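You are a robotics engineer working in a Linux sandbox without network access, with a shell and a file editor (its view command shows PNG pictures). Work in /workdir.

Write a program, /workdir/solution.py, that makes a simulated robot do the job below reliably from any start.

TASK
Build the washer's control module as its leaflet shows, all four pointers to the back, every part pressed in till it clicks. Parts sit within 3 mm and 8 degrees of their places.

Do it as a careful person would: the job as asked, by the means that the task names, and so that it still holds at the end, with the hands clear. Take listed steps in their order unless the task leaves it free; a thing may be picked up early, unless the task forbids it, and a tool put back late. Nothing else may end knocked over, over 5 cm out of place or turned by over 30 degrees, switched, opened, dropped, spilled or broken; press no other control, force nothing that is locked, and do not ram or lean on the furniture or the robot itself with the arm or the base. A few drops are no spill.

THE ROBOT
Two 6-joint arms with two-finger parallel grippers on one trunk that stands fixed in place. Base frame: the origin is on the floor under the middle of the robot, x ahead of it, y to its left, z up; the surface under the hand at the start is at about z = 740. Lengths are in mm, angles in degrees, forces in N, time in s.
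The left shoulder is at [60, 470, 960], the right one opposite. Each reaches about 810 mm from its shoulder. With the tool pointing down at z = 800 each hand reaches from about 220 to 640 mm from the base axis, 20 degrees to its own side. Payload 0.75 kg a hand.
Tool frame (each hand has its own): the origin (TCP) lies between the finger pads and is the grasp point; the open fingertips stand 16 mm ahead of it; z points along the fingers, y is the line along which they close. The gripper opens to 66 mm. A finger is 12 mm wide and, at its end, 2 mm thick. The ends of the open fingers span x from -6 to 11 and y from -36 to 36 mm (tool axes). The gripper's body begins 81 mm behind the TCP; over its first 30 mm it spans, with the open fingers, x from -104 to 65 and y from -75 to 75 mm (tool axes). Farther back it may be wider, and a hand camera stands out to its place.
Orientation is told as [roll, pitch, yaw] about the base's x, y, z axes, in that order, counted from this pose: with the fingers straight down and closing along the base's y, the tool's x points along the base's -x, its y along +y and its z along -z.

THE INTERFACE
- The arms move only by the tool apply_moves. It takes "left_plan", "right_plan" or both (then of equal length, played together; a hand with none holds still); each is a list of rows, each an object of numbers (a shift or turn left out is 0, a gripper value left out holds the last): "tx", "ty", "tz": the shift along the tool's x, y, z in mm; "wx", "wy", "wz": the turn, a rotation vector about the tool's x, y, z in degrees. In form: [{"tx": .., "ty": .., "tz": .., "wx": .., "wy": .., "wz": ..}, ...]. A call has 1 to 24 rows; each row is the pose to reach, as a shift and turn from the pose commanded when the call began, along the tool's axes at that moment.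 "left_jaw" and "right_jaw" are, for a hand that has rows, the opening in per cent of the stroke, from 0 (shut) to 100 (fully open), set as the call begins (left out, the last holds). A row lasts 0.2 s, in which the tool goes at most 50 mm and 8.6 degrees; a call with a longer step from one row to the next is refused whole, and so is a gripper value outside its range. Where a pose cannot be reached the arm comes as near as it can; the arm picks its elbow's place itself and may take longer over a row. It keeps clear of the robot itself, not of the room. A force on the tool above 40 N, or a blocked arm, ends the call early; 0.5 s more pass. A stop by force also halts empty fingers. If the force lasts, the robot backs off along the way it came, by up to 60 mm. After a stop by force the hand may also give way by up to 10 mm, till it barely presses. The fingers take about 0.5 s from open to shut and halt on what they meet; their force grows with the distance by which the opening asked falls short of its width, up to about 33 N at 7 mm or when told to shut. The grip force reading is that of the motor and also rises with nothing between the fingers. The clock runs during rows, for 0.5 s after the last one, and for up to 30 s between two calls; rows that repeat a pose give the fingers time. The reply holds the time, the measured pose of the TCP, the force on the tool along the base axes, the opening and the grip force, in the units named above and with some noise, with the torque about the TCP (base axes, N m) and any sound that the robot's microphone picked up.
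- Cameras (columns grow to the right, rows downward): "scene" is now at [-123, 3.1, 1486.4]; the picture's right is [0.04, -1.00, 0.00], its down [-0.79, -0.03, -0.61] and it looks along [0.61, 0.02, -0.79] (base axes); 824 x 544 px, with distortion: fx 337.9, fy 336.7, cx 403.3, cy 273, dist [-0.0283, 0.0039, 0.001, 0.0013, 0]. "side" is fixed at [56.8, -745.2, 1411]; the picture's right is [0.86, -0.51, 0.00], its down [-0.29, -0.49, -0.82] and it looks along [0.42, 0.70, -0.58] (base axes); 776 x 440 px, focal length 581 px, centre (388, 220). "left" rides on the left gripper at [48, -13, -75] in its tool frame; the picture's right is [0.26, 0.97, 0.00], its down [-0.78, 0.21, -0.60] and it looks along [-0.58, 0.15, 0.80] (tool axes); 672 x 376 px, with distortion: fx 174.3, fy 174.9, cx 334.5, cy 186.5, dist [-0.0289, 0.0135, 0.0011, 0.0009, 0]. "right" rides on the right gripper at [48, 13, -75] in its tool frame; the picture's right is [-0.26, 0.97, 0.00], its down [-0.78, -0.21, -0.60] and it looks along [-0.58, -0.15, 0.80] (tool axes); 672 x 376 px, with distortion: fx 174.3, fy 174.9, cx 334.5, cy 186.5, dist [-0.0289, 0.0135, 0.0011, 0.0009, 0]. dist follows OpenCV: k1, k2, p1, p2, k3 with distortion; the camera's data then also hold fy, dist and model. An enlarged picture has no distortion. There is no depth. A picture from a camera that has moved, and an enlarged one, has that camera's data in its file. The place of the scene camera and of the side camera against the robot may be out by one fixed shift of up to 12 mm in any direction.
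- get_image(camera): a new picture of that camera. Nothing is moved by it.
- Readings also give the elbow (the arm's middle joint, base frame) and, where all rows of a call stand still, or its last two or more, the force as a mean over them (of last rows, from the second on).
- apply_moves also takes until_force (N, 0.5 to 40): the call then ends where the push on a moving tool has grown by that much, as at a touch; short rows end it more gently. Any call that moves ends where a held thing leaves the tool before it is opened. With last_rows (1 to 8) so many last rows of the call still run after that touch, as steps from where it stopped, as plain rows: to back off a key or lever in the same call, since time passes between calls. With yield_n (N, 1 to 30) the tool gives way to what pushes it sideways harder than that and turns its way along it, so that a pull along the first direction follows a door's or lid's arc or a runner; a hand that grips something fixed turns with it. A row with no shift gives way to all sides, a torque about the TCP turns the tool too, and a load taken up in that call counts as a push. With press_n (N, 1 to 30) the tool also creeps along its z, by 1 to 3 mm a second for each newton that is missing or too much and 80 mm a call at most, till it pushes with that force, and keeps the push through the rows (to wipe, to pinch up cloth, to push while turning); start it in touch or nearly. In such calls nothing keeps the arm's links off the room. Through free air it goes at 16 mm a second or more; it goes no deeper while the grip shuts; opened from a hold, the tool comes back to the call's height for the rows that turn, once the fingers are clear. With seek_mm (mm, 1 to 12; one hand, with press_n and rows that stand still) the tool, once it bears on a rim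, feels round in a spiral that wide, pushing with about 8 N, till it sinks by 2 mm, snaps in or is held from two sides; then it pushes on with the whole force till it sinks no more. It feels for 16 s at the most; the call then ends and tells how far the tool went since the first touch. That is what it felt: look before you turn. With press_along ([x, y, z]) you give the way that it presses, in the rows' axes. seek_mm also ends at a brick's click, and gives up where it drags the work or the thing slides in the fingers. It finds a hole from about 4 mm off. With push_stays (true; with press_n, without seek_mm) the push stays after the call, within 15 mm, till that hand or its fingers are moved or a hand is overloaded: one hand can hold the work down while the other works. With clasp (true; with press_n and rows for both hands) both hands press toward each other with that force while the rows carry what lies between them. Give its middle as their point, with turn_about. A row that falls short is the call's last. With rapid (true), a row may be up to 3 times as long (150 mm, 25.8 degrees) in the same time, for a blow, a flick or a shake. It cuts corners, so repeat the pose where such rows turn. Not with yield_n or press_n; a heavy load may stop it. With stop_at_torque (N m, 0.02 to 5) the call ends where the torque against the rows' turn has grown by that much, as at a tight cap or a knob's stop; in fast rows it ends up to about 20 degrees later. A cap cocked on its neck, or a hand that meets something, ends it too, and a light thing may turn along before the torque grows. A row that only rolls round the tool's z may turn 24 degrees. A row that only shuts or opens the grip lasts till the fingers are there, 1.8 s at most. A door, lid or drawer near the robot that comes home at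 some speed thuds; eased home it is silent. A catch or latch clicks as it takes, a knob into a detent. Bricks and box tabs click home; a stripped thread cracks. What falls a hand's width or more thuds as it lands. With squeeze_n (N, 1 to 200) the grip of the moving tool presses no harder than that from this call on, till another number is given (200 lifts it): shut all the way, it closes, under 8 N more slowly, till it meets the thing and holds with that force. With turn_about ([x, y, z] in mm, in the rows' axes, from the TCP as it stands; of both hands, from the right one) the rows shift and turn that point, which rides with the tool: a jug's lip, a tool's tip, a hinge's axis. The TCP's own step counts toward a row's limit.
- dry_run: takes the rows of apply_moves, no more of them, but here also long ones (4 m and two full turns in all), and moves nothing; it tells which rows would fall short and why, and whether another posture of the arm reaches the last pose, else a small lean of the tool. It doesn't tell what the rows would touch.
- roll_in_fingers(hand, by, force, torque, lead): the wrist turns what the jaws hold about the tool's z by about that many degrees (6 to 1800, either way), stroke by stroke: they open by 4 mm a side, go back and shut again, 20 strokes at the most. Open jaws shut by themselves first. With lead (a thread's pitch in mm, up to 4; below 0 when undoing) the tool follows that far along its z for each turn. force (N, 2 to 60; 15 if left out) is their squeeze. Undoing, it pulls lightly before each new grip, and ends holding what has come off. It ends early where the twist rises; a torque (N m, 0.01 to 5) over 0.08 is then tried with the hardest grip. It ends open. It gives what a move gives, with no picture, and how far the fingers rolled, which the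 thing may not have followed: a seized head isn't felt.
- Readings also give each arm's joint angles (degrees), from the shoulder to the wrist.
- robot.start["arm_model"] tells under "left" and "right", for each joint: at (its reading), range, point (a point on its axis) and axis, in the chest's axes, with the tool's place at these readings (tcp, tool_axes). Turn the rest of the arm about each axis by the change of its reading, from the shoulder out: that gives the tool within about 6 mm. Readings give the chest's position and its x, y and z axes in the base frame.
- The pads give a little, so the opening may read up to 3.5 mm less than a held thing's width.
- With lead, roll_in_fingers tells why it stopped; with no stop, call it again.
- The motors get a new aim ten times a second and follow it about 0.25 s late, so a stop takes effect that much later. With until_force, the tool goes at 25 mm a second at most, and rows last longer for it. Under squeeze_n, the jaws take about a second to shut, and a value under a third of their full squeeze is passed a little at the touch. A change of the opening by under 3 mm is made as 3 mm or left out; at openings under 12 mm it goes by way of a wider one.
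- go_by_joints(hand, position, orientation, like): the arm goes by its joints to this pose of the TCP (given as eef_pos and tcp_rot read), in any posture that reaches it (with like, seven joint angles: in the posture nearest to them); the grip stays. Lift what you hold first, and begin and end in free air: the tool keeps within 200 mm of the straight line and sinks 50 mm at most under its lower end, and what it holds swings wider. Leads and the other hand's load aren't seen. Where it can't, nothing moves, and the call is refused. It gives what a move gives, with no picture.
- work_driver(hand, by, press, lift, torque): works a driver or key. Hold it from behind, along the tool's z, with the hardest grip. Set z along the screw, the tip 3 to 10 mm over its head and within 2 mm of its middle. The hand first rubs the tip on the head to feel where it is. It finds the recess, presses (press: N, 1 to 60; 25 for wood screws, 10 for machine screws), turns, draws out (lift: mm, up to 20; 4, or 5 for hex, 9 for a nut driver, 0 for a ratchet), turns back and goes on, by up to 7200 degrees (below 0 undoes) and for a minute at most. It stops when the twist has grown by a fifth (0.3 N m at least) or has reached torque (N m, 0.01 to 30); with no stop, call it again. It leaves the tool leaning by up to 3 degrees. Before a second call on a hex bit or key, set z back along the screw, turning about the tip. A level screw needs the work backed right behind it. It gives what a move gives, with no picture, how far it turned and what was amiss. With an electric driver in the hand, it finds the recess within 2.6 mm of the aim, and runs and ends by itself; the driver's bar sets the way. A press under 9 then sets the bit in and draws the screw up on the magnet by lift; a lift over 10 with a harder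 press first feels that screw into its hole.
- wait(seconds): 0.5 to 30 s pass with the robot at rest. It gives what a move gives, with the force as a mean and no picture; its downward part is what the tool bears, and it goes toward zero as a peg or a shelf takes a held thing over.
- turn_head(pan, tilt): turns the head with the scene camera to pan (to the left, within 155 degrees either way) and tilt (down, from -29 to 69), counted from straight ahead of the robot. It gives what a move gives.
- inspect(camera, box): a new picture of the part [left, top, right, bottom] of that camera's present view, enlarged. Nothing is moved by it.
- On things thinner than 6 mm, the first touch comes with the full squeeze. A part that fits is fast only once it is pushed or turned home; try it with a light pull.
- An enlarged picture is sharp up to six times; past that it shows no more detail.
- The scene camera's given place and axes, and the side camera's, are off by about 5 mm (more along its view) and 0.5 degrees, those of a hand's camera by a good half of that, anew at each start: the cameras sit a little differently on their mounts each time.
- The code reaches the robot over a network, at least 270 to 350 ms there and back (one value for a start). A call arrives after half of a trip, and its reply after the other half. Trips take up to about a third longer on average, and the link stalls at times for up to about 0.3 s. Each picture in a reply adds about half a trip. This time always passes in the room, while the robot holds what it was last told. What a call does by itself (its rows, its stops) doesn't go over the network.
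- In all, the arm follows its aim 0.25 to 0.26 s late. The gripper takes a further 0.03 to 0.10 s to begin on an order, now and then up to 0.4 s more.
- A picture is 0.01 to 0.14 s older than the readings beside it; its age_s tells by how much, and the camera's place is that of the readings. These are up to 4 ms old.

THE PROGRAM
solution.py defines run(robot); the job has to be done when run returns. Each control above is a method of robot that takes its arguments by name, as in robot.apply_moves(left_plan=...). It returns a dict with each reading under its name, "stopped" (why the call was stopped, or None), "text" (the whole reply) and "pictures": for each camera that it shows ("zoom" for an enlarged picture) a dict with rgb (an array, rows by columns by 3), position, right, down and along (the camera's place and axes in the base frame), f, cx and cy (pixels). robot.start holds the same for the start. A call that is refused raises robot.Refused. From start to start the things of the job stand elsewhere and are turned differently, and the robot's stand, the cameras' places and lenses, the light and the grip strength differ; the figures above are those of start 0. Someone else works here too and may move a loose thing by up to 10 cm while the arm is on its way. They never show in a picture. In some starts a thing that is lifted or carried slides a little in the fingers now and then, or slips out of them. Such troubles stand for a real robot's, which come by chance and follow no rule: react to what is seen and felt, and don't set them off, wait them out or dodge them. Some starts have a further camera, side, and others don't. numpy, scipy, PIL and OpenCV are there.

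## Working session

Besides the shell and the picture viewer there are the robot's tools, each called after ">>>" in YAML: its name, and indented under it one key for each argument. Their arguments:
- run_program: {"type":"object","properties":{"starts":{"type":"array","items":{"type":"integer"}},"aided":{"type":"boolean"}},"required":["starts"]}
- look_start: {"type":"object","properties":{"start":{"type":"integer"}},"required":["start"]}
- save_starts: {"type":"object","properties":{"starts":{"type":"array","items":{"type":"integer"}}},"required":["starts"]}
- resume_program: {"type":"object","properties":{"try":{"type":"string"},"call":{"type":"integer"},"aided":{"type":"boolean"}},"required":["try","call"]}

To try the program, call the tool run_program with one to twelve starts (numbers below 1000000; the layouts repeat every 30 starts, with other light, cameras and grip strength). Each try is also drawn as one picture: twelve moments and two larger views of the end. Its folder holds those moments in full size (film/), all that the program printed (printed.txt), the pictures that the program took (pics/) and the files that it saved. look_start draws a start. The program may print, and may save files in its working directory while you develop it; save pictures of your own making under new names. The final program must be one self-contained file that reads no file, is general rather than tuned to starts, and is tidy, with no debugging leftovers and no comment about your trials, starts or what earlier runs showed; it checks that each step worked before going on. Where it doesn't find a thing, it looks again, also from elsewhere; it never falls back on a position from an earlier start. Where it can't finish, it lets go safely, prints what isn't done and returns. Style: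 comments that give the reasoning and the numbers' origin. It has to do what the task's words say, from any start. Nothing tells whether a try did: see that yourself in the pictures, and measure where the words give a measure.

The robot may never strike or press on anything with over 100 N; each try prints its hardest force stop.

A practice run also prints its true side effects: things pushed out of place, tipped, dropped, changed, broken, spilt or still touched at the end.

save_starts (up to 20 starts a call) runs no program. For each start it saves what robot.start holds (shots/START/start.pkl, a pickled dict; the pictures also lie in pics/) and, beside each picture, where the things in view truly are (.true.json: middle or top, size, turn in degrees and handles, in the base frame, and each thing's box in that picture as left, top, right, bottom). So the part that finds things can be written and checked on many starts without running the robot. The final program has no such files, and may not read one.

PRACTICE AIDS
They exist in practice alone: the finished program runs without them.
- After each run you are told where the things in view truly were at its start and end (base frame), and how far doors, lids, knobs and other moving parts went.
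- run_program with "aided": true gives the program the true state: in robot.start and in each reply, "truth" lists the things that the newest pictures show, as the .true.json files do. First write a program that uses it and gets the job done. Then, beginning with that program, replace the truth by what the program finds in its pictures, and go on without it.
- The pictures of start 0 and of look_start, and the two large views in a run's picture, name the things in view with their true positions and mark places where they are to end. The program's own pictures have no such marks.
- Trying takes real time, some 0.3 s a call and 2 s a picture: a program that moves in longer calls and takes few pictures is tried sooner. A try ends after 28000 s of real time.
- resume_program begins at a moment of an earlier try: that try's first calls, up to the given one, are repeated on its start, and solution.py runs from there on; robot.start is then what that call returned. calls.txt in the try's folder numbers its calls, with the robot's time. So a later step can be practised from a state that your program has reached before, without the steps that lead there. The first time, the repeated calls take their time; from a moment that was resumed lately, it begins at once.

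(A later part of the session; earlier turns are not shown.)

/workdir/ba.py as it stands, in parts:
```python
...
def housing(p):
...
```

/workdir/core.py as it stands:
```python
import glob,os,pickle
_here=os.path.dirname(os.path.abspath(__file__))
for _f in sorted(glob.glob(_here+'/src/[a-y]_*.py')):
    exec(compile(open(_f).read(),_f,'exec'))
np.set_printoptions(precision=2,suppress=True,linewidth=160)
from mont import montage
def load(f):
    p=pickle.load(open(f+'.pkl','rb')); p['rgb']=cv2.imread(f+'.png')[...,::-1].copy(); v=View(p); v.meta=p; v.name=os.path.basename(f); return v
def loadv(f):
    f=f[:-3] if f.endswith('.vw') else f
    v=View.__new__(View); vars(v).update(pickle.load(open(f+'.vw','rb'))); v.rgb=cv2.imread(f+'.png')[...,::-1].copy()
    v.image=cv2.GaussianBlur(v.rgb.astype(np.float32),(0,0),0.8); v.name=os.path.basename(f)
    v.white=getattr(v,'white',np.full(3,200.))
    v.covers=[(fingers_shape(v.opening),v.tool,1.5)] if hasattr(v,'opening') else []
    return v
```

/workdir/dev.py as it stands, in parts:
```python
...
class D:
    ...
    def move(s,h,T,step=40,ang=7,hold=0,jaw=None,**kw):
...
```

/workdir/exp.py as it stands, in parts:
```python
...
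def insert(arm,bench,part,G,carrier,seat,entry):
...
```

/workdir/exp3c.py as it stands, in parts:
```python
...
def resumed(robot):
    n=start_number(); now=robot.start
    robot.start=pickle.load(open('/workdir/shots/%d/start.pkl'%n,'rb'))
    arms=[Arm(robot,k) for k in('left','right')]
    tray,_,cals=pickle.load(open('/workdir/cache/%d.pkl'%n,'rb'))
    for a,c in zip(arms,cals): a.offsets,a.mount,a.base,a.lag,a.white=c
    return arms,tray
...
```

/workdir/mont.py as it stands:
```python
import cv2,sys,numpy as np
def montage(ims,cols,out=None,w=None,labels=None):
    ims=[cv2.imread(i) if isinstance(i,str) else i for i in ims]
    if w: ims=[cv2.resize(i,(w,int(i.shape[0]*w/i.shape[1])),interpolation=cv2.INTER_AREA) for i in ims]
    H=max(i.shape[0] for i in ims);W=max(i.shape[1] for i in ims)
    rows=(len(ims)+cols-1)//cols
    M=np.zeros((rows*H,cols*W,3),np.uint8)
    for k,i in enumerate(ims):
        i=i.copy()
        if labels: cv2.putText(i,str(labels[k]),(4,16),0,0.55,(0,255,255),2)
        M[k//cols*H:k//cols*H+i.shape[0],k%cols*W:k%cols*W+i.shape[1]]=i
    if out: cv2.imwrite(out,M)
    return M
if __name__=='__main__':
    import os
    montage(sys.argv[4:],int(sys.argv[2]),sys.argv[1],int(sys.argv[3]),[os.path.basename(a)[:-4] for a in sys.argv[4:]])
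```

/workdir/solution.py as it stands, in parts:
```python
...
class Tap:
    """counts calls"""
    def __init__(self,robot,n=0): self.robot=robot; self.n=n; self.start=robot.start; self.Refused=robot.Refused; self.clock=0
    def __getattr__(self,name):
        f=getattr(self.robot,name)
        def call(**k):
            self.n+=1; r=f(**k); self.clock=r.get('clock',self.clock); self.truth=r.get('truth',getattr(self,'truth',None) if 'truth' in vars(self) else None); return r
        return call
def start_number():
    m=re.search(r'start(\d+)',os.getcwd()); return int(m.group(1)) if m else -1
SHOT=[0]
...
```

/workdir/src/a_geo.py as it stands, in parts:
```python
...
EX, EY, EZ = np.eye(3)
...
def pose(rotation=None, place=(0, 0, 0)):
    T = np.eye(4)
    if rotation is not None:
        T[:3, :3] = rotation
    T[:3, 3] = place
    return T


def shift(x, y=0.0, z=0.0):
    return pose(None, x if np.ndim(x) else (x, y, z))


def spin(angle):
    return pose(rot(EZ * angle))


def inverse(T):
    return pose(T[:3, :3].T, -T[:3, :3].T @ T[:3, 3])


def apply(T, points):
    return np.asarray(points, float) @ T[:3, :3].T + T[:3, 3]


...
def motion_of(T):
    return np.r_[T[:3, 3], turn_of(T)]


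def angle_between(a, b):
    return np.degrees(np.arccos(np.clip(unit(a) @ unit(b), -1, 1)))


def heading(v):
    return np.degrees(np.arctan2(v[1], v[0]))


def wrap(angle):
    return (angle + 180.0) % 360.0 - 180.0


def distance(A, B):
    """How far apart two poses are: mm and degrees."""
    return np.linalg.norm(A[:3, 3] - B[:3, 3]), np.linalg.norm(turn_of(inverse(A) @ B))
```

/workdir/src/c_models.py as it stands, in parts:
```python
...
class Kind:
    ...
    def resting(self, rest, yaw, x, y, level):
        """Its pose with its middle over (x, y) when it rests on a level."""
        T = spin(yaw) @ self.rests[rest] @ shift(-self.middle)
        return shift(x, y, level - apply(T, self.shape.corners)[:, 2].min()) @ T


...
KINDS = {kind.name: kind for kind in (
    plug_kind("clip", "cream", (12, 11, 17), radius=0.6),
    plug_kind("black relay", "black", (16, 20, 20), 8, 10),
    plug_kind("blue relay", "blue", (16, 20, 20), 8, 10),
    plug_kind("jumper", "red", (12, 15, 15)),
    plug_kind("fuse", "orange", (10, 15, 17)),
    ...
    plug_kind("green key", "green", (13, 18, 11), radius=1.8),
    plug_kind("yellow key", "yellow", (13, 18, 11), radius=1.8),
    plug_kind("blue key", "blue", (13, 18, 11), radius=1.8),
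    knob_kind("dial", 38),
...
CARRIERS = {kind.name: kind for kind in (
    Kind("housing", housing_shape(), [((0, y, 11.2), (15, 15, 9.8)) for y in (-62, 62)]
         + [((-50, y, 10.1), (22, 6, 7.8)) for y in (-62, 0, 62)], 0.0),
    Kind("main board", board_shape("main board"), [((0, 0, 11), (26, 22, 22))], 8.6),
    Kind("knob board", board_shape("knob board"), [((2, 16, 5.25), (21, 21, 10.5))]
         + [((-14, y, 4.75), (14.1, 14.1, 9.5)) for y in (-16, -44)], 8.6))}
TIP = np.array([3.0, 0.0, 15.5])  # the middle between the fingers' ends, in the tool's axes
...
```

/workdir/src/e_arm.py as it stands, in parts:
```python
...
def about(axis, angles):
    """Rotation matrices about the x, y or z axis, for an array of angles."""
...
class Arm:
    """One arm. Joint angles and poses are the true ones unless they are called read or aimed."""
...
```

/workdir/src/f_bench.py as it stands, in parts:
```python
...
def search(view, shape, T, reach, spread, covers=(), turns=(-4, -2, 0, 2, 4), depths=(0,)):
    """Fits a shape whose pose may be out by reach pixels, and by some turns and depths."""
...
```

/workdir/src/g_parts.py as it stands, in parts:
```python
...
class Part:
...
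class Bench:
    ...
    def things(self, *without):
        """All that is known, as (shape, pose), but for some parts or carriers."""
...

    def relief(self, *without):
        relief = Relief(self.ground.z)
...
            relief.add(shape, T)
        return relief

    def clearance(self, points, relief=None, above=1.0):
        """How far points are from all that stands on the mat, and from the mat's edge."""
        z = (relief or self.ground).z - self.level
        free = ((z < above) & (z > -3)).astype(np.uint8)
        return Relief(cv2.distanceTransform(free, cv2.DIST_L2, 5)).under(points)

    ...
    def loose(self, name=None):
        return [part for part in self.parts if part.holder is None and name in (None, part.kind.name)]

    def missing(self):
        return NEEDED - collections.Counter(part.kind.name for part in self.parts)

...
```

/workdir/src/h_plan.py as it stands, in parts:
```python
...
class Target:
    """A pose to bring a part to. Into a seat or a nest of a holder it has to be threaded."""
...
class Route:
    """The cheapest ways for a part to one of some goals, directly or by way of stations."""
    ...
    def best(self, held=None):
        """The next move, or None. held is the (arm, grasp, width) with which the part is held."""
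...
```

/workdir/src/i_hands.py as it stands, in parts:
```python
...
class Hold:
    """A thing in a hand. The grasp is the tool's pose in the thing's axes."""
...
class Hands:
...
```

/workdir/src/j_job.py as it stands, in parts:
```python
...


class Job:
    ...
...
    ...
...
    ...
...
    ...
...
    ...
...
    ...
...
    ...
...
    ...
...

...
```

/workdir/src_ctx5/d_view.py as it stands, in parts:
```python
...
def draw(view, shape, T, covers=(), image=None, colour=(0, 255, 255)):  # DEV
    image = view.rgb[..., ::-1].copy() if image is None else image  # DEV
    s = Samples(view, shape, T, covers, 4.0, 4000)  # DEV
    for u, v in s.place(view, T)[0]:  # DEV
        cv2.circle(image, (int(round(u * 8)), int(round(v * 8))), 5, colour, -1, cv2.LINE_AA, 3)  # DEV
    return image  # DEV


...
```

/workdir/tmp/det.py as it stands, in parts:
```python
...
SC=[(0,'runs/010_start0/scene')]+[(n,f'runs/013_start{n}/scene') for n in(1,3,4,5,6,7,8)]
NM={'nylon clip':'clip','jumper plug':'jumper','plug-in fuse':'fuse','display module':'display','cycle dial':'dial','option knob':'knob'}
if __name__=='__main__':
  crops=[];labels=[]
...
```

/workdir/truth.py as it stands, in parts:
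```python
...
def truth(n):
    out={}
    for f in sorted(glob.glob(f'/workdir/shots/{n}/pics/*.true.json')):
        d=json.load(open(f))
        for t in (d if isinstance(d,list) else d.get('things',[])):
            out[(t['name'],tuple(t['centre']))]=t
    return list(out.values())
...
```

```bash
        if part.kind.name in CARRIERS:  # a board's weight shows in how far the arm sags
            give = (JOINT_GIVE * arm.torques(arm.q)) @ -arm.jacobian(arm.q)[2]
            arm.load = np.clip((raised[2, 3] - arm.T[2, 3]) / give, 0.01, 6)
            print("    load %.1f" % arm.load)  # DEV
        self.hold.check()

    def release(self, room, rise=28):
        """Opens no wider than there is room for, and goes straight up."""
        hold, arm = self.hold, self.hold.arm
        arm.load, self.hold = 0.0, None
        if hold.part.holder is None:
            hold.part.own = hold.T
        arm.relax()
        arm.relax(air_for(room, arm.T, hold.width), 3)
        arm.glide(shift(0, 0, rise) @ arm.T, 7)

    def set_down(self, target, room):
        hold, arm = self.hold, self.hold.arm
        arm.travel(shift(0, 0, 14) @ target.T @ hold.grasp, self.height)
        if hold.check() and not self.suits(target, room):
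            return
        goal = target.T @ hold.grasp
        arm.glide(shift(0, 0, 5) @ goal, 5)
        arm.glide(shift(0, 0, -0.5) @ goal, 2, learn=False)
        print("    set down", motion_of(inverse(target.T) @ hold.T))  # DEV
        if hold.T[2, 3] > target.T[2, 3] + 0.3:
            arm.dip(hold.T[2, 3] - target.T[2, 3] + 0.5)
        level = shift(0, 0, target.T[2, 3] - hold.T[2, 3]) @ hold.T
        self.release(room)
        hold.part.own, hold.part.failed = level, []

    def suits(self, target, room):
        hold = self.hold
        return np.isfinite(Grasps([hold.grasp], [hold.width], [0]).prices([hold.arm], target.T,
                                                                           room)).any()

    def thread(self, target, room):
        """Feels the held thing's pins or holes into their seat. Returns that, or None on a slide."""
        hold, arm, kind = self.hold, self.hold.arm, self.hold.part.kind
        gap, heights = 2.5, []  # the gap covers the doubt in the heights of both
        for attempt, trial in enumerate(TRIALS):
            if attempt in (0, 1, 4, 7):
                # From here both the held thing and the seat beyond it are in the picture.
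                vantage = shift(0, 0, kind.entry + 10) @ target.holder.T @ target.seat \
                    @ hold.grasp @ shift(0, 0, -30)
                arm.travel(vantage, self.height if attempt == 0 else 0)
                if hold.check() and not self.suits(target, room):
                    return None
                spot = apply(target.holder.T, target.seat[:3, 3])
                view = arm.look(spot, 1.6 * view_size(kind))
                view.covers = view.covers + [(kind.shape, hold.T, 1.0)]
                seat = self.locate(view, target.holder, spot, hold.part) @ target.seat
                arm.glide(shift(0, 0, kind.entry + 10) @ seat @ hold.grasp)
            nose = apply(inverse(hold.grasp), -EZ * kind.pins)
            above = shift(np.r_[trial, kind.entry] - gap * arm.arc()[0]) @ seat @ hold.grasp
            arm.glide(above, 5, learn=attempt == 0)
            arm.settle(above, nose, (0.6, 0.6, 1.5))

            def height():
                return apply(inverse(seat) @ arm.T, nose)[2] + kind.pins

            def where(): return "%s F %s" % (apply(inverse(seat) @ arm.T, nose) + EZ * kind.pins, arm.force.round(0))  # DEV
            print("    try", trial, where())  # DEV
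            # It is in once it is well below the socket's top, or below where it was held up before.
            enough, clicks = max([kind.entry - 3.5] + [z - 2.4 for z in heights]), arm.clicks
            arm.dip(height() - kind.entry + 2.5)
            print("      dip", where())  # DEV
            for force, sway in ((4, 0), (7, 1.5), (11, 2.5)):
                if force > 7 and height() > kind.entry - 1.2:
                    break
                arm.play([arm.pushing(arm.q, force, way * sway) for way in ROCKING])
                print("      sink", force, where())  # DEV
                if height() < enough or arm.clicks > clicks:
                    return seat
            heights.append(height())
            arm.relax()
            arm.glide(shift(0, 0, kind.entry + gap + 3 - height()) @ arm.T, 4, learn=False)
        raise Trouble(f"the {kind.name} does not go into its seat")

    def bear_down(self, arm, steps, clicks):
        """Presses with (force, sway) after (force, sway), until there is a click."""
        anchor, start = arm.q, arm.T[2, 3]
        for force, sway in steps:
            if arm.clicks > clicks or arm.T[2, 3] < start - 14:
                break
            ways = ROCKING.repeat(2, 0) if sway else np.zeros((3, 2))
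            arm.play([arm.pushing(anchor, force, way * sway) for way in ways])
            print("      press", force, sway, (arm.T - arm.forward(anchor))[:3, 3], arm.force.round(0), arm.clicks - clicks)  # DEV
        arm.play([arm.pushing(anchor, 4), arm.aim_at(anchor)])
        return arm.clicks > clicks

    def put_in(self, target, room):
        """Threads the held thing into a seat, presses as hard as the grip can bear, and lets go."""
        hold, arm, part = self.hold, self.hold.arm, self.hold.part
        clicks = arm.clicks
        seat = self.thread(target, room)
        if seat is None:
            return
        if target.holder is self.bench.stand:
            self.release(room)
            part.own, part.failed = seat, []
            return
        part.holder = target.holder
        part.own = shift(0, 0, SEAT_GAP * (part.kind.name in KINDS)) @ target.seat
        # The pads begin to slide at about 20 N.
        part.clicked = self.bear_down(arm, ((10, 0), (15, 0), (18, 0), (18, 2)), clicks)
        print("    pressed", part.clicked, motion_of(inverse(seat) @ hold.T))  # DEV
        self.release(room)
        part.clicked = arm.clicks > clicks

    def punch(self, part, shunned):
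        """Presses a part home with the flat of the fingers' ends. Returns the (arm, pose) used."""
        bench, kind = self.bench, part.kind
        middle, size = kind.handles[0]
        top, opening = middle + EZ * size[2] / 2, np.clip(min(size[:2]) - 7, 0, 14)
        poses, costs = [], []
        for azimuth, lean, roll in itertools.product(range(0, 360, 15), range(0, 41, 4), (0, 180)):
            # A leaning hand bears on the low corners of its fingers; they go over the middle.
            low = TIP_WIDTH / 2 * (lean > 0) * about(2, azimuth) @ about(1, -lean) @ EX
            poses.append(tool_pose(top + low, azimuth, lean, roll))
            costs.append((lean / 10) ** 2)
        room = Room(bench.relief(part), bench.limit)
        punches = Grasps(poses, np.full(len(poses), opening - 2 * NARROW), costs)
        prices = punches.prices(self.arms, part.T, room) + punches.costs
        for arm, tool in shunned:
            prices[self.arms.index(arm), np.einsum("kij,ij->k", punches.poses[:, :3, :3],
                                                   tool[:3, :3]) > 2.5] += 3
        a, k = np.unravel_index(prices.argmin(), prices.shape)
        if not np.isfinite(prices[a, k]):
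            raise Trouble(f"no hand can press on the {kind.name}")
        arm, punch = self.arms[a], punches.poses[k]
        print("    punch", arm.name, "lean %.0f" % angle_between(punch[:3, 2], -EZ), "price %.1f" % prices[a, k])  # DEV
        self.park(arm)
        arm.travel(shift(0, 0, 30) @ part.T @ punch, self.height, STROKE)
        home, T = self.seen_in_seat(arm, part)
        place = apply(T, top) - apply(home, top)
        above = shift(place[0], place[1], np.clip(place[2], 2.5, 6) + 4) @ home @ punch
        arm.glide(shift(0, 0, 15) @ above, opening=opening)
        arm.glide(above, 5)
        arm.settle(above, tolerance=(1.0, 1.0, 1.5), tries=4)
        clicks = arm.clicks
        arm.dip(arm.T[2, 3] - (home @ punch)[2, 3] + 1)
        print("      touch", apply(arm.T, TIP) - apply(home @ punch, TIP), arm.force.round(0))  # DEV
        # Push fits take up to about 25 N; rocking frees one that has jammed aslant.
        part.clicked = self.bear_down(arm, ((8, 0), (15, 0), (21, 0), (26, 0), (26, 2), (30, 2),
                                            (30, 4)), clicks)
        arm.glide(shift(0, 0, 30) @ arm.T, 8, learn=False)
        return arm, punch

    def seen_in_seat(self, arm, part):
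        """Looks at a part that was put in. Returns the pose that it should have, and has."""
        kind = part.kind
        view = arm.look(part.middle, 1.6 * view_size(kind))
        view.covers, own = view.covers + [(kind.shape, part.T, 2.0)], view.covers
        home = self.locate(view, part.holder, part.middle, part) @ part.own
        view.covers = own
        covers = self.bench.covers(view, part.middle, part)
        T, share, _ = max((fit([view], kind.shape, home @ shift(0, 0, z), (1.5, 1.5, 1.5, 4, 4, 4),
                               covers) for z in (0, 3, 6)), key=lambda found: found[1])
        print("    in seat %.2f" % share, motion_of(inverse(home) @ T))  # DEV
        shot(view, "seat", (kind.shape, T))  # DEV
        if not part.clicked and (share < 0.55 or angle_between(T[:3, 2], EZ) > 15):
            part.own, part.holder = part.T, None
            raise Trouble(f"the {kind.name} has not stayed in its seat")
        return home, T
E
cat > src/j_job.py <<'E'


# ---------------------------------------------------------------------------------------------
# The job.
# ---------------------------------------------------------------------------------------------

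PLACES = [[(name, "housing", seat[:3, 3]) for name, seat in BOARD_PLACES.items()], *STEPS]
MOST_TROUBLES = 60


def footprint(*poses, margin=0.0):
    """A relief of the ground that the housing covers on its way through some poses."""
    shape, ring = Shape(), rectangle(0, 0, 0, 144 + 2 * margin, 196 + 2 * margin)
    corners = np.vstack([apply(T, ring) for T in poses])
    shape.solid(np.r_[corners, corners + 50 * EZ], None)
    return Relief(0).add(shape, np.eye(4))


class Job:
    def __init__(self, robot):
        self.robot = robot
        self.arms = [Arm(robot, name) for name in ("left", "right")]
        self.bench = self.hands = None
        self.head = np.eye(4)  # the scene camera's true pose against its given one
        self.tables, self.troubles = {}, 0

    # Looking

    def find_tray(self):
        """The scene camera's view of the tray, and its pose; the head turns until it shows."""
        for pan, tilt in ((0, 50), (15, 45), (-15, 45), (0, 60), (0, 38)):
            self.robot.turn_head(pan=pan, tilt=tilt)
            picture = self.robot.get_image(camera="scene")["pictures"]["scene"]
            tray = find_mat(View(picture))
            if tray is None:
                continue
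            view = mosaic(self.robot, picture, apply(tray, SURVEYED))
            tray, share, _ = search(view, STAGE, tray, 60, (8, 8, 8, 0.7, 0.7, 2), (), (-1, 0, 1),
                                    (-12, 0, 12))
            if share > 0.6:
                # The tray lies level on the table; what the picture says else is the camera's error.
                level = shift(*tray[:2, 3], TABLE_HEIGHT + MAT_HEIGHT) @ spin(heading(tray[:3, 0]))
                self.picture, self.head = picture, level @ inverse(tray)
                view.T = self.head @ view.T
                return view, level
        raise Trouble("the tray is not to be seen")

    def prepare(self):
        for arm in self.arms:
            arm.jump(park_pose(arm))
        view, tray = self.find_tray()
        self.bench = Bench(tray)
        self.hands = Hands(self.arms, self.bench)
        self.survey(view)
        stage = Shape().add(TRAY, np.eye(4))
        for carrier in self.bench.carriers.values():
            stage.add(carrier.kind.shape, inverse(tray) @ carrier.T)
        for arm in self.arms:
            arm.limit = self.bench.limit
            if cached_calibration(arm): continue  # DEV
            if not any(calibrate(arm, tray, stage) for _ in range(3)):
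                raise Trouble(f"the {arm.name} arm cannot be calibrated")
            cache_calibration(arm)  # DEV
            self.hands.park()

    def survey(self, view=None):
        """Looks over the whole tray, with both arms out of the way."""
        bench, hold = self.bench, self.hands.hold
        if view is None:
            self.hands.park()
            view = mosaic(self.robot, self.picture, apply(bench.tray, SURVEYED))
            view.T = self.head @ view.T
        view.white = white_of([view], bench.tray)
        if hold is not None:
            hold.part.own = hold.T
        bench.review(view, hold and hold.part)
        bench.discover(view)
        dev_survey(self, view)  # DEV

    def sweep(self, name):
        """Looks for a missing part with the hands' cameras, behind and between things."""
        bench = self.bench
        for x, y, arm in itertools.product((110, -60, -190), (60, 280), self.arms):
            found = calibration_pose(arm, bench.tray, self.hands.height, (x, y), 30, 35, 180)
            if bench.missing()[name] and found is not None:
                self.hands.park(arm)
                arm.travel(arm.cleared(found[0], 0), self.hands.height, STROKE)
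                bench.discover(arm.look(apply(bench.tray, (x, -arm.side * y, 0)), 260))

    def attempt(self, task, *arguments):
        """Does a task. After any trouble the hands go clear and all is looked at anew."""
        try:
            return task(*arguments)
        except (Trouble, self.robot.Refused) as trouble:
            self.troubles += 1
            print("TROUBLE", trouble)  # DEV
            if self.troubles > MOST_TROUBLES:
                raise Trouble(f"too much went wrong, at last: {trouble}") from None
        self.recover()
        self.survey()
        return False

    def recover(self):
        """Lets go of what is seated or lost, keeps what is still held, and parks both arms."""
        hands, hold = self.hands, self.hands.hold
        if hold is not None and (hold.part.holder is not None or hold.part.kind.name == "housing"
                                 or hold.arm.opening < hold.width / 2 - PAD_GIVE):
            hands.hold, hold.arm.load = None, 0.0
            hold.arm.relax(hold.width + 2 * NARROW + 1, 3)
        for arm in self.arms:
            for _ in range(3):
                try:
                    if distance(arm.T, park_pose(arm))[0] > 60:
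                        arm.glide(arm.cleared(arm.T, hands.height + 20), 12, learn=False)
                        hands.park(*set(self.arms) - {arm})
                    break
                except Trouble as trouble:
                    print("TROUBLE in recovery", trouble)  # DEV
                    arm.jump(shift(0, 0, 60) @ arm.given_pose(arm.read))

    # Moving parts

    def stations(self, kind):
        if kind not in self.tables:
            self.tables = dict([*self.tables.items()][-1:])  # they are large
            self.tables[kind] = Stations(kind, self.arms, self.bench)
        return self.tables[kind]

    def carry(self, routes):
        """Makes one move, on the cheapest of some routes. Returns whether there was one to make."""
        hands = self.hands
        if hands.hold is None:
            moves = [(move, route) for route in routes for move in [route.best()] if move]
            if not moves:
                return False
            move, route = min(moves, key=lambda item: item[0].cost)
            dev_plan(self, route, move)  # DEV
            if not hands.pick(route.part, move, route.room):
                return True
            hands.lift()
        hold = hands.hold
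        route = next(route for route in routes if route.part is hold.part)
        move = route.best((hold.arm, hold.grasp, hold.width))
        dev_plan(self, route, move)  # DEV
        if move is None:
            hands.drop(route.room)
        elif move.target.holder is None:
            hands.set_down(move.target, route.room)
        else:
            hands.put_in(move.target, route.room)
        return True

    def goals(self, name, on, place):
        holder = self.bench.carriers[on]
        seats = [shift(place) @ spin(turn) for turn in
                 ((0, 180) if name in KINDS and KINDS[name].pins else (0,))]
        return [Target(holder.T @ seat, holder, seat) for seat in seats]

    def seated(self, name, on, place):
        """The part that is in a place, or None."""
        return next((part for part in [*self.bench.carriers.values(), *self.bench.parts]
                     if part.holder is self.bench.carriers[on]
                     and np.linalg.norm(part.own[:3, 3] - place) < 3), None)

    def clear(self, reserved):
        """Moves the loose parts off some ground. Returns whether it is free."""
        for _ in range(20):
            hold = self.hands.hold
            parts = [hold.part] if hold else [
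                part for part in self.bench.loose()
                if reserved.under(apply(part.T, part.kind.probes)).any()]
            if not parts:
                return True
            routes = (Route(self, part, [goal for place in itertools.chain(*STEPS)
                                         if place[0] == part.kind.name
                                         for goal in self.planned_goals(*place)], reserved)
                      for part in parts)
            if not any(self.carry([route]) for route in routes):
                return False
        return False

    def planned_goals(self, name, on, place):
        """The goals of a place, once the housing is at its berth and the boards are in it."""
        carrier = self.berth @ BOARD_PLACES.get(on, np.eye(4))
        return [Target(carrier @ goal.seat) for goal in self.goals(name, on, place)]

    def choose_berth(self):
        """Where the housing is best built up: the arms press straight only up to 590 mm out."""
        bench, housing = self.bench, self.bench.carriers["housing"]
        room = Room(bench.ground, bench.limit)
        tops = np.array([apply(BOARD_PLACES.get(on, np.eye(4)), np.add(place, 18 * EZ))
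                         for _, on, place in itertools.chain(*STEPS)])
        leans = np.arange(0, 41, 4)
        carriers = [bench.carriers[name] for name in CARRIERS]
        starts = [grasps_of(part.kind).prices(self.arms, part.T, room) + grasps_of(part.kind).costs
                  for part in carriers]
        grid = [bench.tray @ shift(x, y) for x in range(-135, 1, 15) for y in (-30, -15, 0, 15, 30)]
        options = []
        for T in [housing.T] * (abs(wrap(heading((inverse(bench.tray) @ housing.T)[:3, 0]))) < 2) + grid:
            presses = [[arm.strain(np.array([tool_pose(top, heading(top - arm.shoulder), lean)
                                             for lean in leans])) + (leans / 10) ** 2
                        for top in apply(T, tops)] for arm in self.arms]
            swept = footprint(housing.T, T, margin=15)
            blockers = sum(swept.under(apply(part.T, part.kind.probes)).any()
                           for part in bench.loose())
            way = distance(housing.T, T)[0]
            cost = np.min(presses, (0, 2)).clip(0, 30).sum() / 2 + 1.5 * blockers + way / 50 \
                + 2 * (way > 0) + max(420 - T[0, 3], 0) / 3
            options.append((cost, T))
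        best = (np.inf, housing.T)
        for cost, T in sorted(options, key=lambda option: option[0]):
            if cost < best[0]:
                for part, start in zip(carriers, starts):
                    goal = T @ BOARD_PLACES.get(part.kind.name, np.eye(4))
                    if distance(goal, part.T)[0] > 0:
                        cost += (start + grasps_of(part.kind).prices(self.arms, goal, room)).min()
                best = min(best, (cost, T), key=lambda option: option[0])
        print("berth %.1f" % best[0], motion_of(inverse(bench.tray) @ best[1]))  # DEV
        return best[1]

    def bring_housing(self):
        """Slides the housing to its berth, square to the tray. Returns whether it is there."""
        hands, housing = self.hands, self.bench.carriers["housing"]
        off, turned = distance(housing.T, self.berth)
        if not self.clear(footprint(housing.T, self.berth, margin=15 if off > 8 else 3)):
            return False
        if off < 8 and turned < 2:
            return True
        route = Route(self, housing, [Target(self.berth)])
        move = route.best()
        dev_plan(self, route, move)  # DEV
        if move is not None and hands.pick(housing, move, route.room):
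            hold, arm = hands.hold, move.arm
            for _ in range(2):
                arm.glide(shift(0, 0, 0.5) @ self.berth @ hold.grasp, 10, learn=False)
                hold.check()
            start = housing.T
            hands.release(route.room)
            slid, housing.own = housing.own, start
            housing.lie_flat(slid)
        return False

    def fill(self, name, on, place):
        """Brings a part into its place and presses it home. Returns whether it has clicked."""
        bench, hands, punched = self.bench, self.hands, []
        for _ in range(12):
            part = self.seated(name, on, place)
            if part is not None and (part.clicked or len(punched) == 3):
                return part.clicked
            if part is not None:
                punched.append(hands.punch(part, punched))
                continue
            if name in KINDS and not bench.loose(name):
                self.sweep(name)
            parts = [bench.carriers[name]] if name in CARRIERS else bench.loose(name)
            if hands.hold is not None and hands.hold.part not in parts:
                self.clear(Relief(0))
            if not self.carry([Route(self, part, self.goals(name, on, place)) for part in parts]):
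                print("NO WAY", name, len(parts))  # DEV
                return False
        return False

    def undone(self, places):
        return [place for place in places if not getattr(self.seated(*place), "clicked", False)]

    def build(self):
        if not self.undone(PLACES[0]) == PLACES[0]: pass  # DEV
        else:  # DEV
            self.berth = self.choose_berth()
            any(self.attempt(self.bring_housing) for _ in range(6))
        for step in PLACES:
            for _ in range(4):
                self.survey()
                for place in self.undone(step):
                    checkpoint(self, place)  # DEV
                    self.attempt(self.fill, *place)
                if not self.undone(step):
                    break
            else:
                print("STEP FAILED", self.undone(step))  # DEV
                if step is not PLACES[0]: continue  # DEV
                return
E
python - <<'E'
p='/workdir/src/f_bench.py'; s=open(p).read()
s=s.replace('''

def tool_pose(''','''SURVEYED = rectangle(-45, 0, 0, 470, 900)  # the tray and the table around it
STAGE = Shape().add(TRAY, np.eye(4))
for _name, _kind in CARRIERS.items():
    STAGE.add(_kind.shape, STAND_PLACES[_name])


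def tool_pose(''',1)
open(p,'w').write(s)
p='/workdir/src/g_parts.py'; s=open(p).read()
s=s.replace('''    def things(self, *without):
        """All that is known, as (shape, pose), but for some parts or carriers."""
        return [(TRAY, self.tray)] + [(part.kind.shape, part.T) for part in
                                      [*self.carriers.values(), *self.parts] if part not in without]
''','''    def things(self, *without):
        """All that is known, as (shape, pose), but for some parts or carriers."""
        return [(part.kind.shape, part.T) for part in
                [self.stand, *self.carriers.values(), *self.parts] if part not in without]
''')
s=s.replace("for shape, T in self.things(*without)[1:]:","for shape, T in self.things(self.stand, *without):")
s=s.replace('''    def discover(self, view''','''    def built(self, holder, *without):
        """A carrier's shape with all that has been put into it, and those parts."""
        shape, parts = Shape().add(holder.kind.shape, np.eye(4)), []
        for part in [*self.carriers.values(), *self.parts]:
            if part.holder is holder and part not in without:
                inner, more = self.built(part, *without)
                shape.add(inner, part.own, 0.5)
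                parts += [part, *more]
        return shape, parts

    def review(self, view, held=None):
        """Follows the carriers to where a view shows them, and forgets parts that it doesn't."""
        for carrier in self.carriers.values():
            if carrier.holder is None and carrier is not held:
                self.follow(carrier, view)
        for part in self.loose():
            if part is not held:
                spot = Spot(view, part.middle, self.things(part))
                worth, T = judge(part.kind, part.T, [spot], spread_for(part.T, 1.5, 0.5, 1.5, 4),
                                 self.covers(view, part.middle, part))
                if worth < 0.3 * part.kind.area:
                    print("forgets", part.kind.name, worth / part.kind.area)  # DEV
                    self.parts.remove(part)

    def follow(self, carrier, view):
        shape, spread = self.built(carrier)[0], (3, 3, 0.5, 0.4, 0.4, 2)
        T, share, _ = refit([view], shape, carrier.T, spread, enough=0.8)
        if share < 0.75:  # someone has moved it, perhaps off its stand
            small = view.scaled(0.4)
            low = shift(0, 0, self.level - apply(carrier.T, shape.corners)[:, 2].min())
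            guesses = [drop @ carrier.T @ spin(turn) for turn in range(-90, 91, 3)
                       for drop in (np.eye(4), low)]
            for _, guess in slide(small, shape, guesses, 150, stride=2)[:6]:
                eye, level = view.T[:3, 3], min(
                    (carrier.T[2, 3], (low @ carrier.T)[2, 3]), key=lambda z: abs(z - guess[2, 3]))
                for z in {level, carrier.T[2, 3], (low @ carrier.T)[2, 3]}:
                    place = eye + (guess[:3, 3] - eye) * (z - eye[2]) / (guess[2, 3] - eye[2])
                    found = refit([view], shape, shift(place) @ spin(heading(guess[:3, 0])),
                                  (5, 5, 0.7, 1, 1, 4), enough=0.8)
                    if found[1] > share + 0.02:
                        T, share = found[:2]
            if share > 0.7:
                carrier.own = T
        print("follows %s %.2f" % (carrier.kind.name, share), motion_of(inverse(carrier.T) @ T))  # DEV
        if share > 0.7:
            carrier.lie_flat(T)

    def discover(self, view''')
open(p,'w').write(s)
p='/workdir/src/i_hands.py'; s=open(p).read()
s=s.replace('''        built = [part for part in bench.parts if part.holder is holder and part not in without]
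        shape = Shape().add(holder.kind.shape, np.eye(4))
        for part in built:
            shape.add(part.kind.shape, part.own, 0.4)
''','''        shape, built = bench.built(holder, *without)
''')
s=s.replace('''    def suits(self, target, room):''','''    def drop(self, room):
        """Gets rid of a part that is held so awkwardly that it can't be laid down on a face."""
        hold, arm, bench = self.hold, self.hold.arm, self.bench
        spots = apply(bench.tray, [(x, y, 0) for x in range(-190, 80, 15) for y in range(-320, 321, 15)])
        spots = spots[np.argsort(-bench.clearance(spots, room.relief).clip(0, 45)
                                 + np.linalg.norm(spots - arm.T[:3, 3], axis=1) / 20)]
        for spot in spots[:60]:
            over = shift((spot - apply(hold.T, hold.part.kind.middle)) * (1, 1, 0))
            gap = room.easy.gap(apply(over, np.r_[apply(arm.T, hand_points(hold.width + 2 * WIDE)),
                                                  apply(hold.T, hold.part.kind.probes)]))
            goal = shift(0, 0, 0.7 - gap) @ over @ arm.T
            if arm.strain(goal) < 4:
                arm.travel(shift(0, 0, 10) @ goal, self.height)
                arm.glide(goal, 3)
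                self.release(room)
                raise Trouble(f"the {hold.part.kind.name} had to be laid down anyhow")
        raise Trouble(f"there is no room for the {hold.part.kind.name}")

    def suits(self, target, room):''')
open(p,'w').write(s)
E
```

```text
(no output)
```

```bash
cd /workdir && cat > xdev.py <<'E'
import pickle, time, os, re, json, glob
np.set_printoptions(precision=2,suppress=True,linewidth=200)
def save(view,name,**extra):
    cv2.imwrite(name+'.png',view.rgb[...,::-1])
    pickle.dump(dict({k:v for k,v in vars(view).items() if k not in('rgb','image','covers')},**extra),open(name+'.vw','wb'))
class Tap:
    """counts calls"""
    def __init__(self,robot,n=0): self.robot=robot; self.n=n; self.start=robot.start; self.Refused=robot.Refused; self.clock=0; self.truth={}; self.latest=[]
    def __getattr__(self,name):
        f=getattr(self.robot,name)
        def call(**k):
            self.n+=1; r=f(**k); self.clock=r.get('clock',self.clock)
            if r.get('truth'): self.latest=r['truth'] if isinstance(r['truth'],list) else r['truth'].get('things',[])
            h=re.findall(r'heard[^\n]*',r.get('text',''))
            if h: print('      [%d %s] %s'%(self.n,name,h))
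            return r
        return call
def start_number():
    m=re.search(r'start(\d+)',os.getcwd()); return int(m.group(1)) if m else -1
DEV=dict(job=None,shots=True)
def shot(view,label,*things):
    if not DEV['shots']: return
    im=None
    for shape,T in things: im=draw(view,shape,T,view.covers,im)
    n=DEV['job'].robot.n
    cv2.imwrite('s%04d_%s.jpg'%(n,label.replace(' ','_')),view.rgb[...,::-1] if im is None else im)
    print('      shot',n)
NM={'nylon clip':'clip','jumper plug':'jumper','plug-in fuse':'fuse','display module':'display','cycle dial':'dial','option knob':'knob'}
def true_tray():
    if 'tray' not in DEV:
        try:
            T=[t for f in glob.glob('/workdir/shots/%d/pics/*.true.json'%(start_number()%30)) for t in json.load(open(f))['things']]
            mb=[t for t in T if t['name'].startswith('main')][0]['centre']; DEV['tray']=np.array([mb[0]-36,mb[1]-230,751.])
        except Exception: DEV['tray']=None
    return DEV['tray']
def truth_of(hands,kind,T):
    L=[t for t in DEV['job'].robot.latest if NM.get(t['name'],t['name'])==kind.name]
    if not L or true_tray() is None: return ''
    c=apply(inverse(hands.bench.tray)@T,(0,0,(kind.height-kind.pins)/2))+true_tray()
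    t=min(L,key=lambda t:np.linalg.norm(t['centre']-c))
    return 'TRUTH err %s tilt %.0f/%d'%((c-t['centre']).round(1),angle_between(T[:3,2],EZ),t['tilt'])+(' yaw %.0f/%d'%(heading(T[:3,0]),wrap(t['yaw']+90)) if kind.round else '')
def cache_file(arm): return '/workdir/cache/n%d_%s.pkl'%(start_number(),arm.name)
def cached_calibration(arm):
    if not os.path.exists(cache_file(arm)): return False
    tray,arm.offsets,arm.mount,base,arm.learnt,arm.white=pickle.load(open(cache_file(arm),'rb'))
    arm.base=DEV['job'].bench.tray@inverse(tray)@base; return True
def cache_calibration(arm):
    pickle.dump((DEV['job'].bench.tray,arm.offsets,arm.mount,arm.base,arm.learnt,arm.white),open(cache_file(arm),'wb'))
    print('calibrated',arm.name,arm.offsets,motion_of(arm.mount),arm.learnt.ravel())
def dev_survey(job,view):
    b=job.bench; n=job.robot.n
    im=None
    for shape,T in b.things(b.stand): im=draw(view,shape,T,(),im)
    cv2.imwrite('s%04d_survey.jpg'%n,im)
    if not DEV.get('saved'): save(view,'scene',tray=b.tray); DEV['saved']=1
    print('SURVEY',n,'missing',dict(b.missing()))
    for p in b.loose():
        t=truth_of(job.hands,p.kind,p.T); m=re.match(r'TRUTH err \[(.*)\] tilt (\d+)/(\d+)',t)
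        if p.worth<.6 or m and (np.linalg.norm([float(x) for x in m.group(1).split()])>2.5 or abs(int(m.group(2))-int(m.group(3)))>8): print('   doubtful',p.kind.name,'%.2f'%p.worth,apply(inverse(b.tray),p.middle).round(0),t)
def dev_plan(job,route,move):
    if move is None: print('  PLAN none for',route.part.kind.name); return
    t=move.target; G=move.grasp; tray=inverse(job.bench.tray)
    print('  PLAN[%d %.0fs]'%(job.robot.n,job.robot.clock),'held' if job.hands.hold else 'pick',route.part.kind.name,move.arm.name,'%.1f'%move.cost,'at',apply(tray,route.part.middle).round(0),'lean %.0f>%.0f'%(angle_between((route.part.T@G)[:3,2],-EZ),angle_between((t.T@G)[:3,2],-EZ)),'close','XYZ'[np.abs(G[:3,1]).argmax()],'tip',apply(G,TIP).round(1),'->','mat' if t.holder is None else t.holder.kind.name,apply(tray,t.T[:3,3]).round(0))
ARMKEYS='offsets mount base learnt white aim read opening load limit clicks camera picture shoulder side name force'.split()
def checkpoint(job,place):
    print('PLACE[%d %.0fs cpu %.0f]'%(job.robot.n,job.robot.clock,time.process_time()),place[0],tuple(float(x) for x in place[2]))
    if job.hands.hold is not None or not DEV['shots']: return
    b=job.bench; allp=[*b.carriers.values(),*b.parts]
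    st=dict(n=job.robot.n,arms=[{k:getattr(a,k) for k in ARMKEYS} for a in job.arms],tray=b.tray,head=job.head,picture=job.picture,berth=job.berth,
        parts=[(p.kind.name,p.own,p.worth,None if p.holder is None else p.holder.kind.name,p.clicked) for p in allp])
    for d in [st['picture']]+[a['picture'] for a in st['arms']]: pass
    def slim(p): return dict(p,rgb=np.broadcast_to(np.uint8(0),p['rgb'].shape).shape)
    st['picture']=slim(st['picture'])
    for a in st['arms']: a['picture']=slim(a['picture'])
    pickle.dump(st,open('ck%04d.pkl'%job.robot.n,'wb'))
def restore(robot,f):
    st=pickle.load(open(f,'rb')); job=Job.__new__(Job); job.robot=robot; robot.n=st['n']; job.tables,job.troubles={},0
    def fat(p): return dict(p,rgb=np.zeros(p['rgb'],np.uint8))
    job.arms=[]
    for d in st['arms']:
        a=Arm.__new__(Arm); vars(a).update(d); a.robot=robot; a.picture=fat(d['picture']); job.arms.append(a)
    job.head,job.picture,job.berth=st['head'],fat(st['picture']),st['berth']
    b=job.bench=Bench(st['tray']); job.hands=Hands(job.arms,b)
    for name,own,worth,holder,clicked in st['parts']:
        p=b.carriers[name] if name in CARRIERS else Part(KINDS[name],own,worth)
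        p.own,p.clicked,p.holder=own,clicked,holder and b.carriers[holder]
        if name in KINDS: b.parts.append(p)
    return job
def run(robot):
    import contextlib, traceback
    robot=Tap(robot)
    with open('log.txt','w',buffering=1) as f, contextlib.redirect_stdout(f):
        try:
            if robot.start.get('clock',0)>1:
                job=DEV['job']=restore(robot,open('/workdir/resume_%d.txt'%start_number()).read().strip())
                for place in job.undone(list(itertools.chain(*PLACES)))[:1]: checkpoint(job,place); job.attempt(job.fill,*place)
            else:
                job=DEV['job']=Job(robot); job.prepare()
            job.build(); job.recover(); job.survey()
        except Exception: traceback.print_exc(file=f)
    job=DEV['job']; left=job.undone(list(itertools.chain(*PLACES)))
    print('calls',robot.n,'troubles',job.troubles,'cpu %.0f'%time.process_time(),'undone',[p[0] for p in left])
E
cat > tmp/plansim.py <<'E'
import sys,time; sys.path.insert(0,'/workdir')
import core; from core import *; from truth import *
exec(open('/workdir/xdev.py').read(),vars(core)); from core import *
core.DEV['shots']=False
def true_pose(kind,c,yaw,tilt,tray,rng):
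    # yaw of a lying part is not enough to tell the pin side: take both at random
    mid=shift(0,0,-(kind.height-kind.pins)/2)
    if kind.round: R=spin(yaw+90)
    elif tilt<12: R=spin(yaw+90)
    else: R=spin(yaw+90+180*rng.integers(2))@pose(about(1,float(tilt)))
    T=tray@shift(c)@R@mid
    return T
class Fake:
    def __init__(s,n): s.start=pickle.load(open('/workdir/shots/%d/start.pkl'%n,'rb')); s.Refused=KeyError; s.n=0; s.clock=0; s.latest=[]
class FakeHands(Hands):
    moves=0
    def park(s,*a): pass
    def pick(s,part,move,room): s.hold=Hold(move.arm,part,move.grasp,move.width); s.moves+=1; s.log.append(part.kind.name[:1]+part.kind.name.split()[-1][:3]+'XYZ'[np.abs(move.grasp[:3,1]).argmax()].lower()); s.cost=move.cost; return True
    def lift(s): pass
    def set_down(s,t,room): s.hold.part.own=t.T; s.hold=None; s.log[-1]+='>m'
    def put_in(s,t,room):
        p=s.hold.part; s.hold=None
        if t.holder is s.bench.stand: p.own=t.T; s.log[-1]+='>n'
        else: p.holder,p.own,p.clicked=t.holder,shift(0,0,SEAT_GAP*(p.kind.name in KINDS))@t.seat,True; s.log[-1]+=':%.0f'%s.cost
    def drop(s,room): raise RuntimeError('drop')
def make(n):
    rng=np.random.default_rng(n); job=Job(Fake(n)); core.DEV['job']=job
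    T=truth(n); mb=[t for t in T if t['name'].startswith('main')][0]['centre']; tray=shift(mb[0]-36,mb[1]-230,751.)
    b=job.bench=Bench(tray); job.hands=FakeHands(job.arms,b); job.hands.log=[]
    for name,c,yaw,tilt in rel(n):
        k=KINDS[NM.get(name,name)]; P=true_pose(k,c,yaw,tilt,tray,rng)
        if tilt>80 and tilt<100 and not k.round and abs((c[2]+(11 if c[2]<2 else 0))-k.handles[0][1][1]/2)<0.8 and k.name!='clip': P=P@shift(k.middle)@spin(90)@shift(-k.middle)
        b.parts.append(Part(k,P))
    for name in('yellow key','blue key'):
        while 1:
            p=apply(tray,(rng.uniform(-200,-20),rng.uniform(-330,330),0))
            if b.clearance(p,b.relief())>22: break
        b.parts.append(Part(KINDS[name],KINDS[name].resting(0,rng.uniform(0,360),p[0],p[1],751)))
    return job
if __name__=='__main__':
  import io,contextlib
  for n in map(int,[a for a in sys.argv[1:] if a!='-v']):
    job=make(n); b=job.bench; t0=time.time(); out=io.StringIO(); fails=[]
    with contextlib.redirect_stdout(sys.stdout if '-v' in sys.argv else out):
        job.berth=job.choose_berth(); h=b.carriers['housing']
        if not job.clear(footprint(h.T,job.berth,margin=15)): fails.append('clear')
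        if distance(h.T,job.berth)[0]>8 and Route(job,h,[Target(job.berth)]).best() is None: fails.append('drag')
        h.own=job.berth; job.sweep=lambda n:None; job.hands.log.append('|')
        for step in PLACES:
            for _ in range(2):
                for place in job.undone(step): job.fill(*place)
            fails+=[p[0] for p in job.undone(step)]
    print(n,'tray',b.tray[:2,3],'berth',job.berth[:2,3],'moves',job.hands.moves,'%.0fs'%(time.time()-t0),'FAILS',fails,'\n   ',' '.join(job.hands.log),flush=True)
E
python tmp/plansim.py 0 -v 2>&1 | grep -v held | cut -c1-200
```

```text
Traceback (most recent call last):
  File "/workdir/tmp/plansim.py", line 45, in <module>
    job.berth=job.choose_berth(); h=b.carriers['housing']
              ~~~~~~~~~~~~~~~~^^
  File "/workdir/src/j_job.py", line 199, in choose_berth
    for T in [housing.T] * (abs(wrap(heading((inverse(bench.tray) @ housing.T)[:3, 0]))) < 2) + grid:
             ~~~~~~~~~~~~^~~~~~~~~~~~~~~~~~~~~~~~~~~~~~~~~~~~~~~~~~~~~~~~~~~~~~~~~~~~~~~~~~~~
TypeError: can't multiply sequence by non-int of type 'numpy.bool'
```

```bash
cd /workdir && python - <<'E'
p='src/j_job.py'; s=open(p).read()
s=s.replace('''        for T in [housing.T] * (abs(wrap(heading((inverse(bench.tray) @ housing.T)[:3, 0]))) < 2) + grid:
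''','''        for T in grid + ([housing.T] if distance(bench.tray, housing.T)[1] < 2 else []):
''')
open(p,'w').write(s)
E
python tmp/plansim.py 0 -v 2>&1 | grep -v held | cut -c1-200
```

```text
berth 16.7 [-75.  30.   0.   0.   0.   0.]
  PLAN[0 0s] pick knob right 7.5 at [-133.   -2.    9.] lean 0>0 close Y tip [0.  0.  9.2] -> mat [ -43. -270.    0.]
  PLAN[0 0s] pick main board left 0.6 at [ 36. 230.  23.] lean 25>25 close Y tip [-3.  0. 11.] -> housing [-38.  30.  16.]
  PLAN[0 0s] pick knob board right 1.5 at [  36. -230.   17.] lean 10>10 close X tip [ 2.  16.   5.2] -> housing [-112.   30.   16.]
  PLAN[0 0s] pick clip right 17.1 at [-171. -140.    7.] lean 34>60 close Y tip [ 0.  0. 10.] -> tray [-114. -150.    9.]
  PLAN[0 0s] pick clip right 2.4 at [-114. -150.   17.] lean 30>30 close X tip [ 0.  0. 10.] -> housing [-75.  92.  16.]
NO WAY clip 1
NO WAY clip 1
  PLAN[0 0s] pick blue relay left 3.6 at [-17. 291.   8.] lean 45>45 close Y tip [ 0.  0. 13.] -> main board [-32.  60.  26.]
NO WAY blue relay 1
  PLAN[0 0s] pick black relay left 4.3 at [116. 260.   1.] lean 38>23 close Y tip [-3.  0. 13.] -> main board [-32.  88.  26.]
NO WAY black relay 1
NO WAY blue relay 1
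NO WAY black relay 1
  PLAN[0 0s] pick jumper left 2.9 at [-177.  266.    6.] lean 37>52 close Y tip [0.  0.  9.5] -> main board [-52. 108.  26.]
  PLAN[0 0s] pick fuse left 16.0 at [-144.  319.    5.] lean 30>60 close Y tip [ 0.   0.  10.5] -> tray [-114.  150.    9.]
  PLAN[0 0s] pick fuse right 1.4 at [-114.  150.   17.] lean 38>38 close X tip [0.  0.  8.5] -> main board [-24. -48.  26.]
NO WAY green key 1
  PLAN[0 0s] pick yellow key left 3.0 at [-194.  152.    6.] lean 52>38 close Y tip [0.  0.  5.5] -> knob board [-126.  -14.   25.]
  PLAN[0 0s] pick blue key right 13.9 at [ -97. -118.    6.] lean 0>0 close Y tip [0.  0.  5.5] -> mat [ -47. -176.    6.]
  PLAN[0 0s] pick blue key right 4.6 at [ -43. -180.    6.] lean 52>38 close Y tip [0.  0.  5.5] -> knob board [-126.  -42.   25.]
  PLAN[0 0s] pick display left 0.6 at [-185.   83.   14.] lean 0>0 close X tip [0.  3.  6.5] -> knob board [-110.   46.   26.]
NO WAY green key 1
  PLAN[0 0s] pick knob right 0.2 at [-145. -189.    9.] lean 0>0 close Y tip [0.  0.  9.2] -> knob board [-99. -14.  22.]
  PLAN[0 0s] pick knob right 0.3 at [ -43. -270.    9.] lean 8>8 close X tip [0.  0.  9.2] -> knob board [-99.  14.  22.]
  PLAN[0 0s] pick knob right 0.5 at [-168. -231.    9.] lean 15>15 close Y tip [0.  0.  9.3] -> knob board [-99. -42.  22.]
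  PLAN[0 0s] pick dial right 1.1 at [ -91. -334.    9.] lean 23>23 close X tip [ 0.   0.  12.3] -> knob board [-110.   86.   22.]
0 tray [520. -30.] berth [445.   0.] moves 18 33s FAILS ['clear', 'clip', 'blue relay', 'black relay', 'green key'] 
    kknoy>m | mboay:1 kboax:1 ccliy>n cclix:2 brely:4 brely:4 jjumy:3 ffusy>n ffusx:1 ykeyy:3 bkeyy>m bkeyy:5 ddisx:1 kknoy:0 kknox:0 kknoy:0 ddiax:1
```

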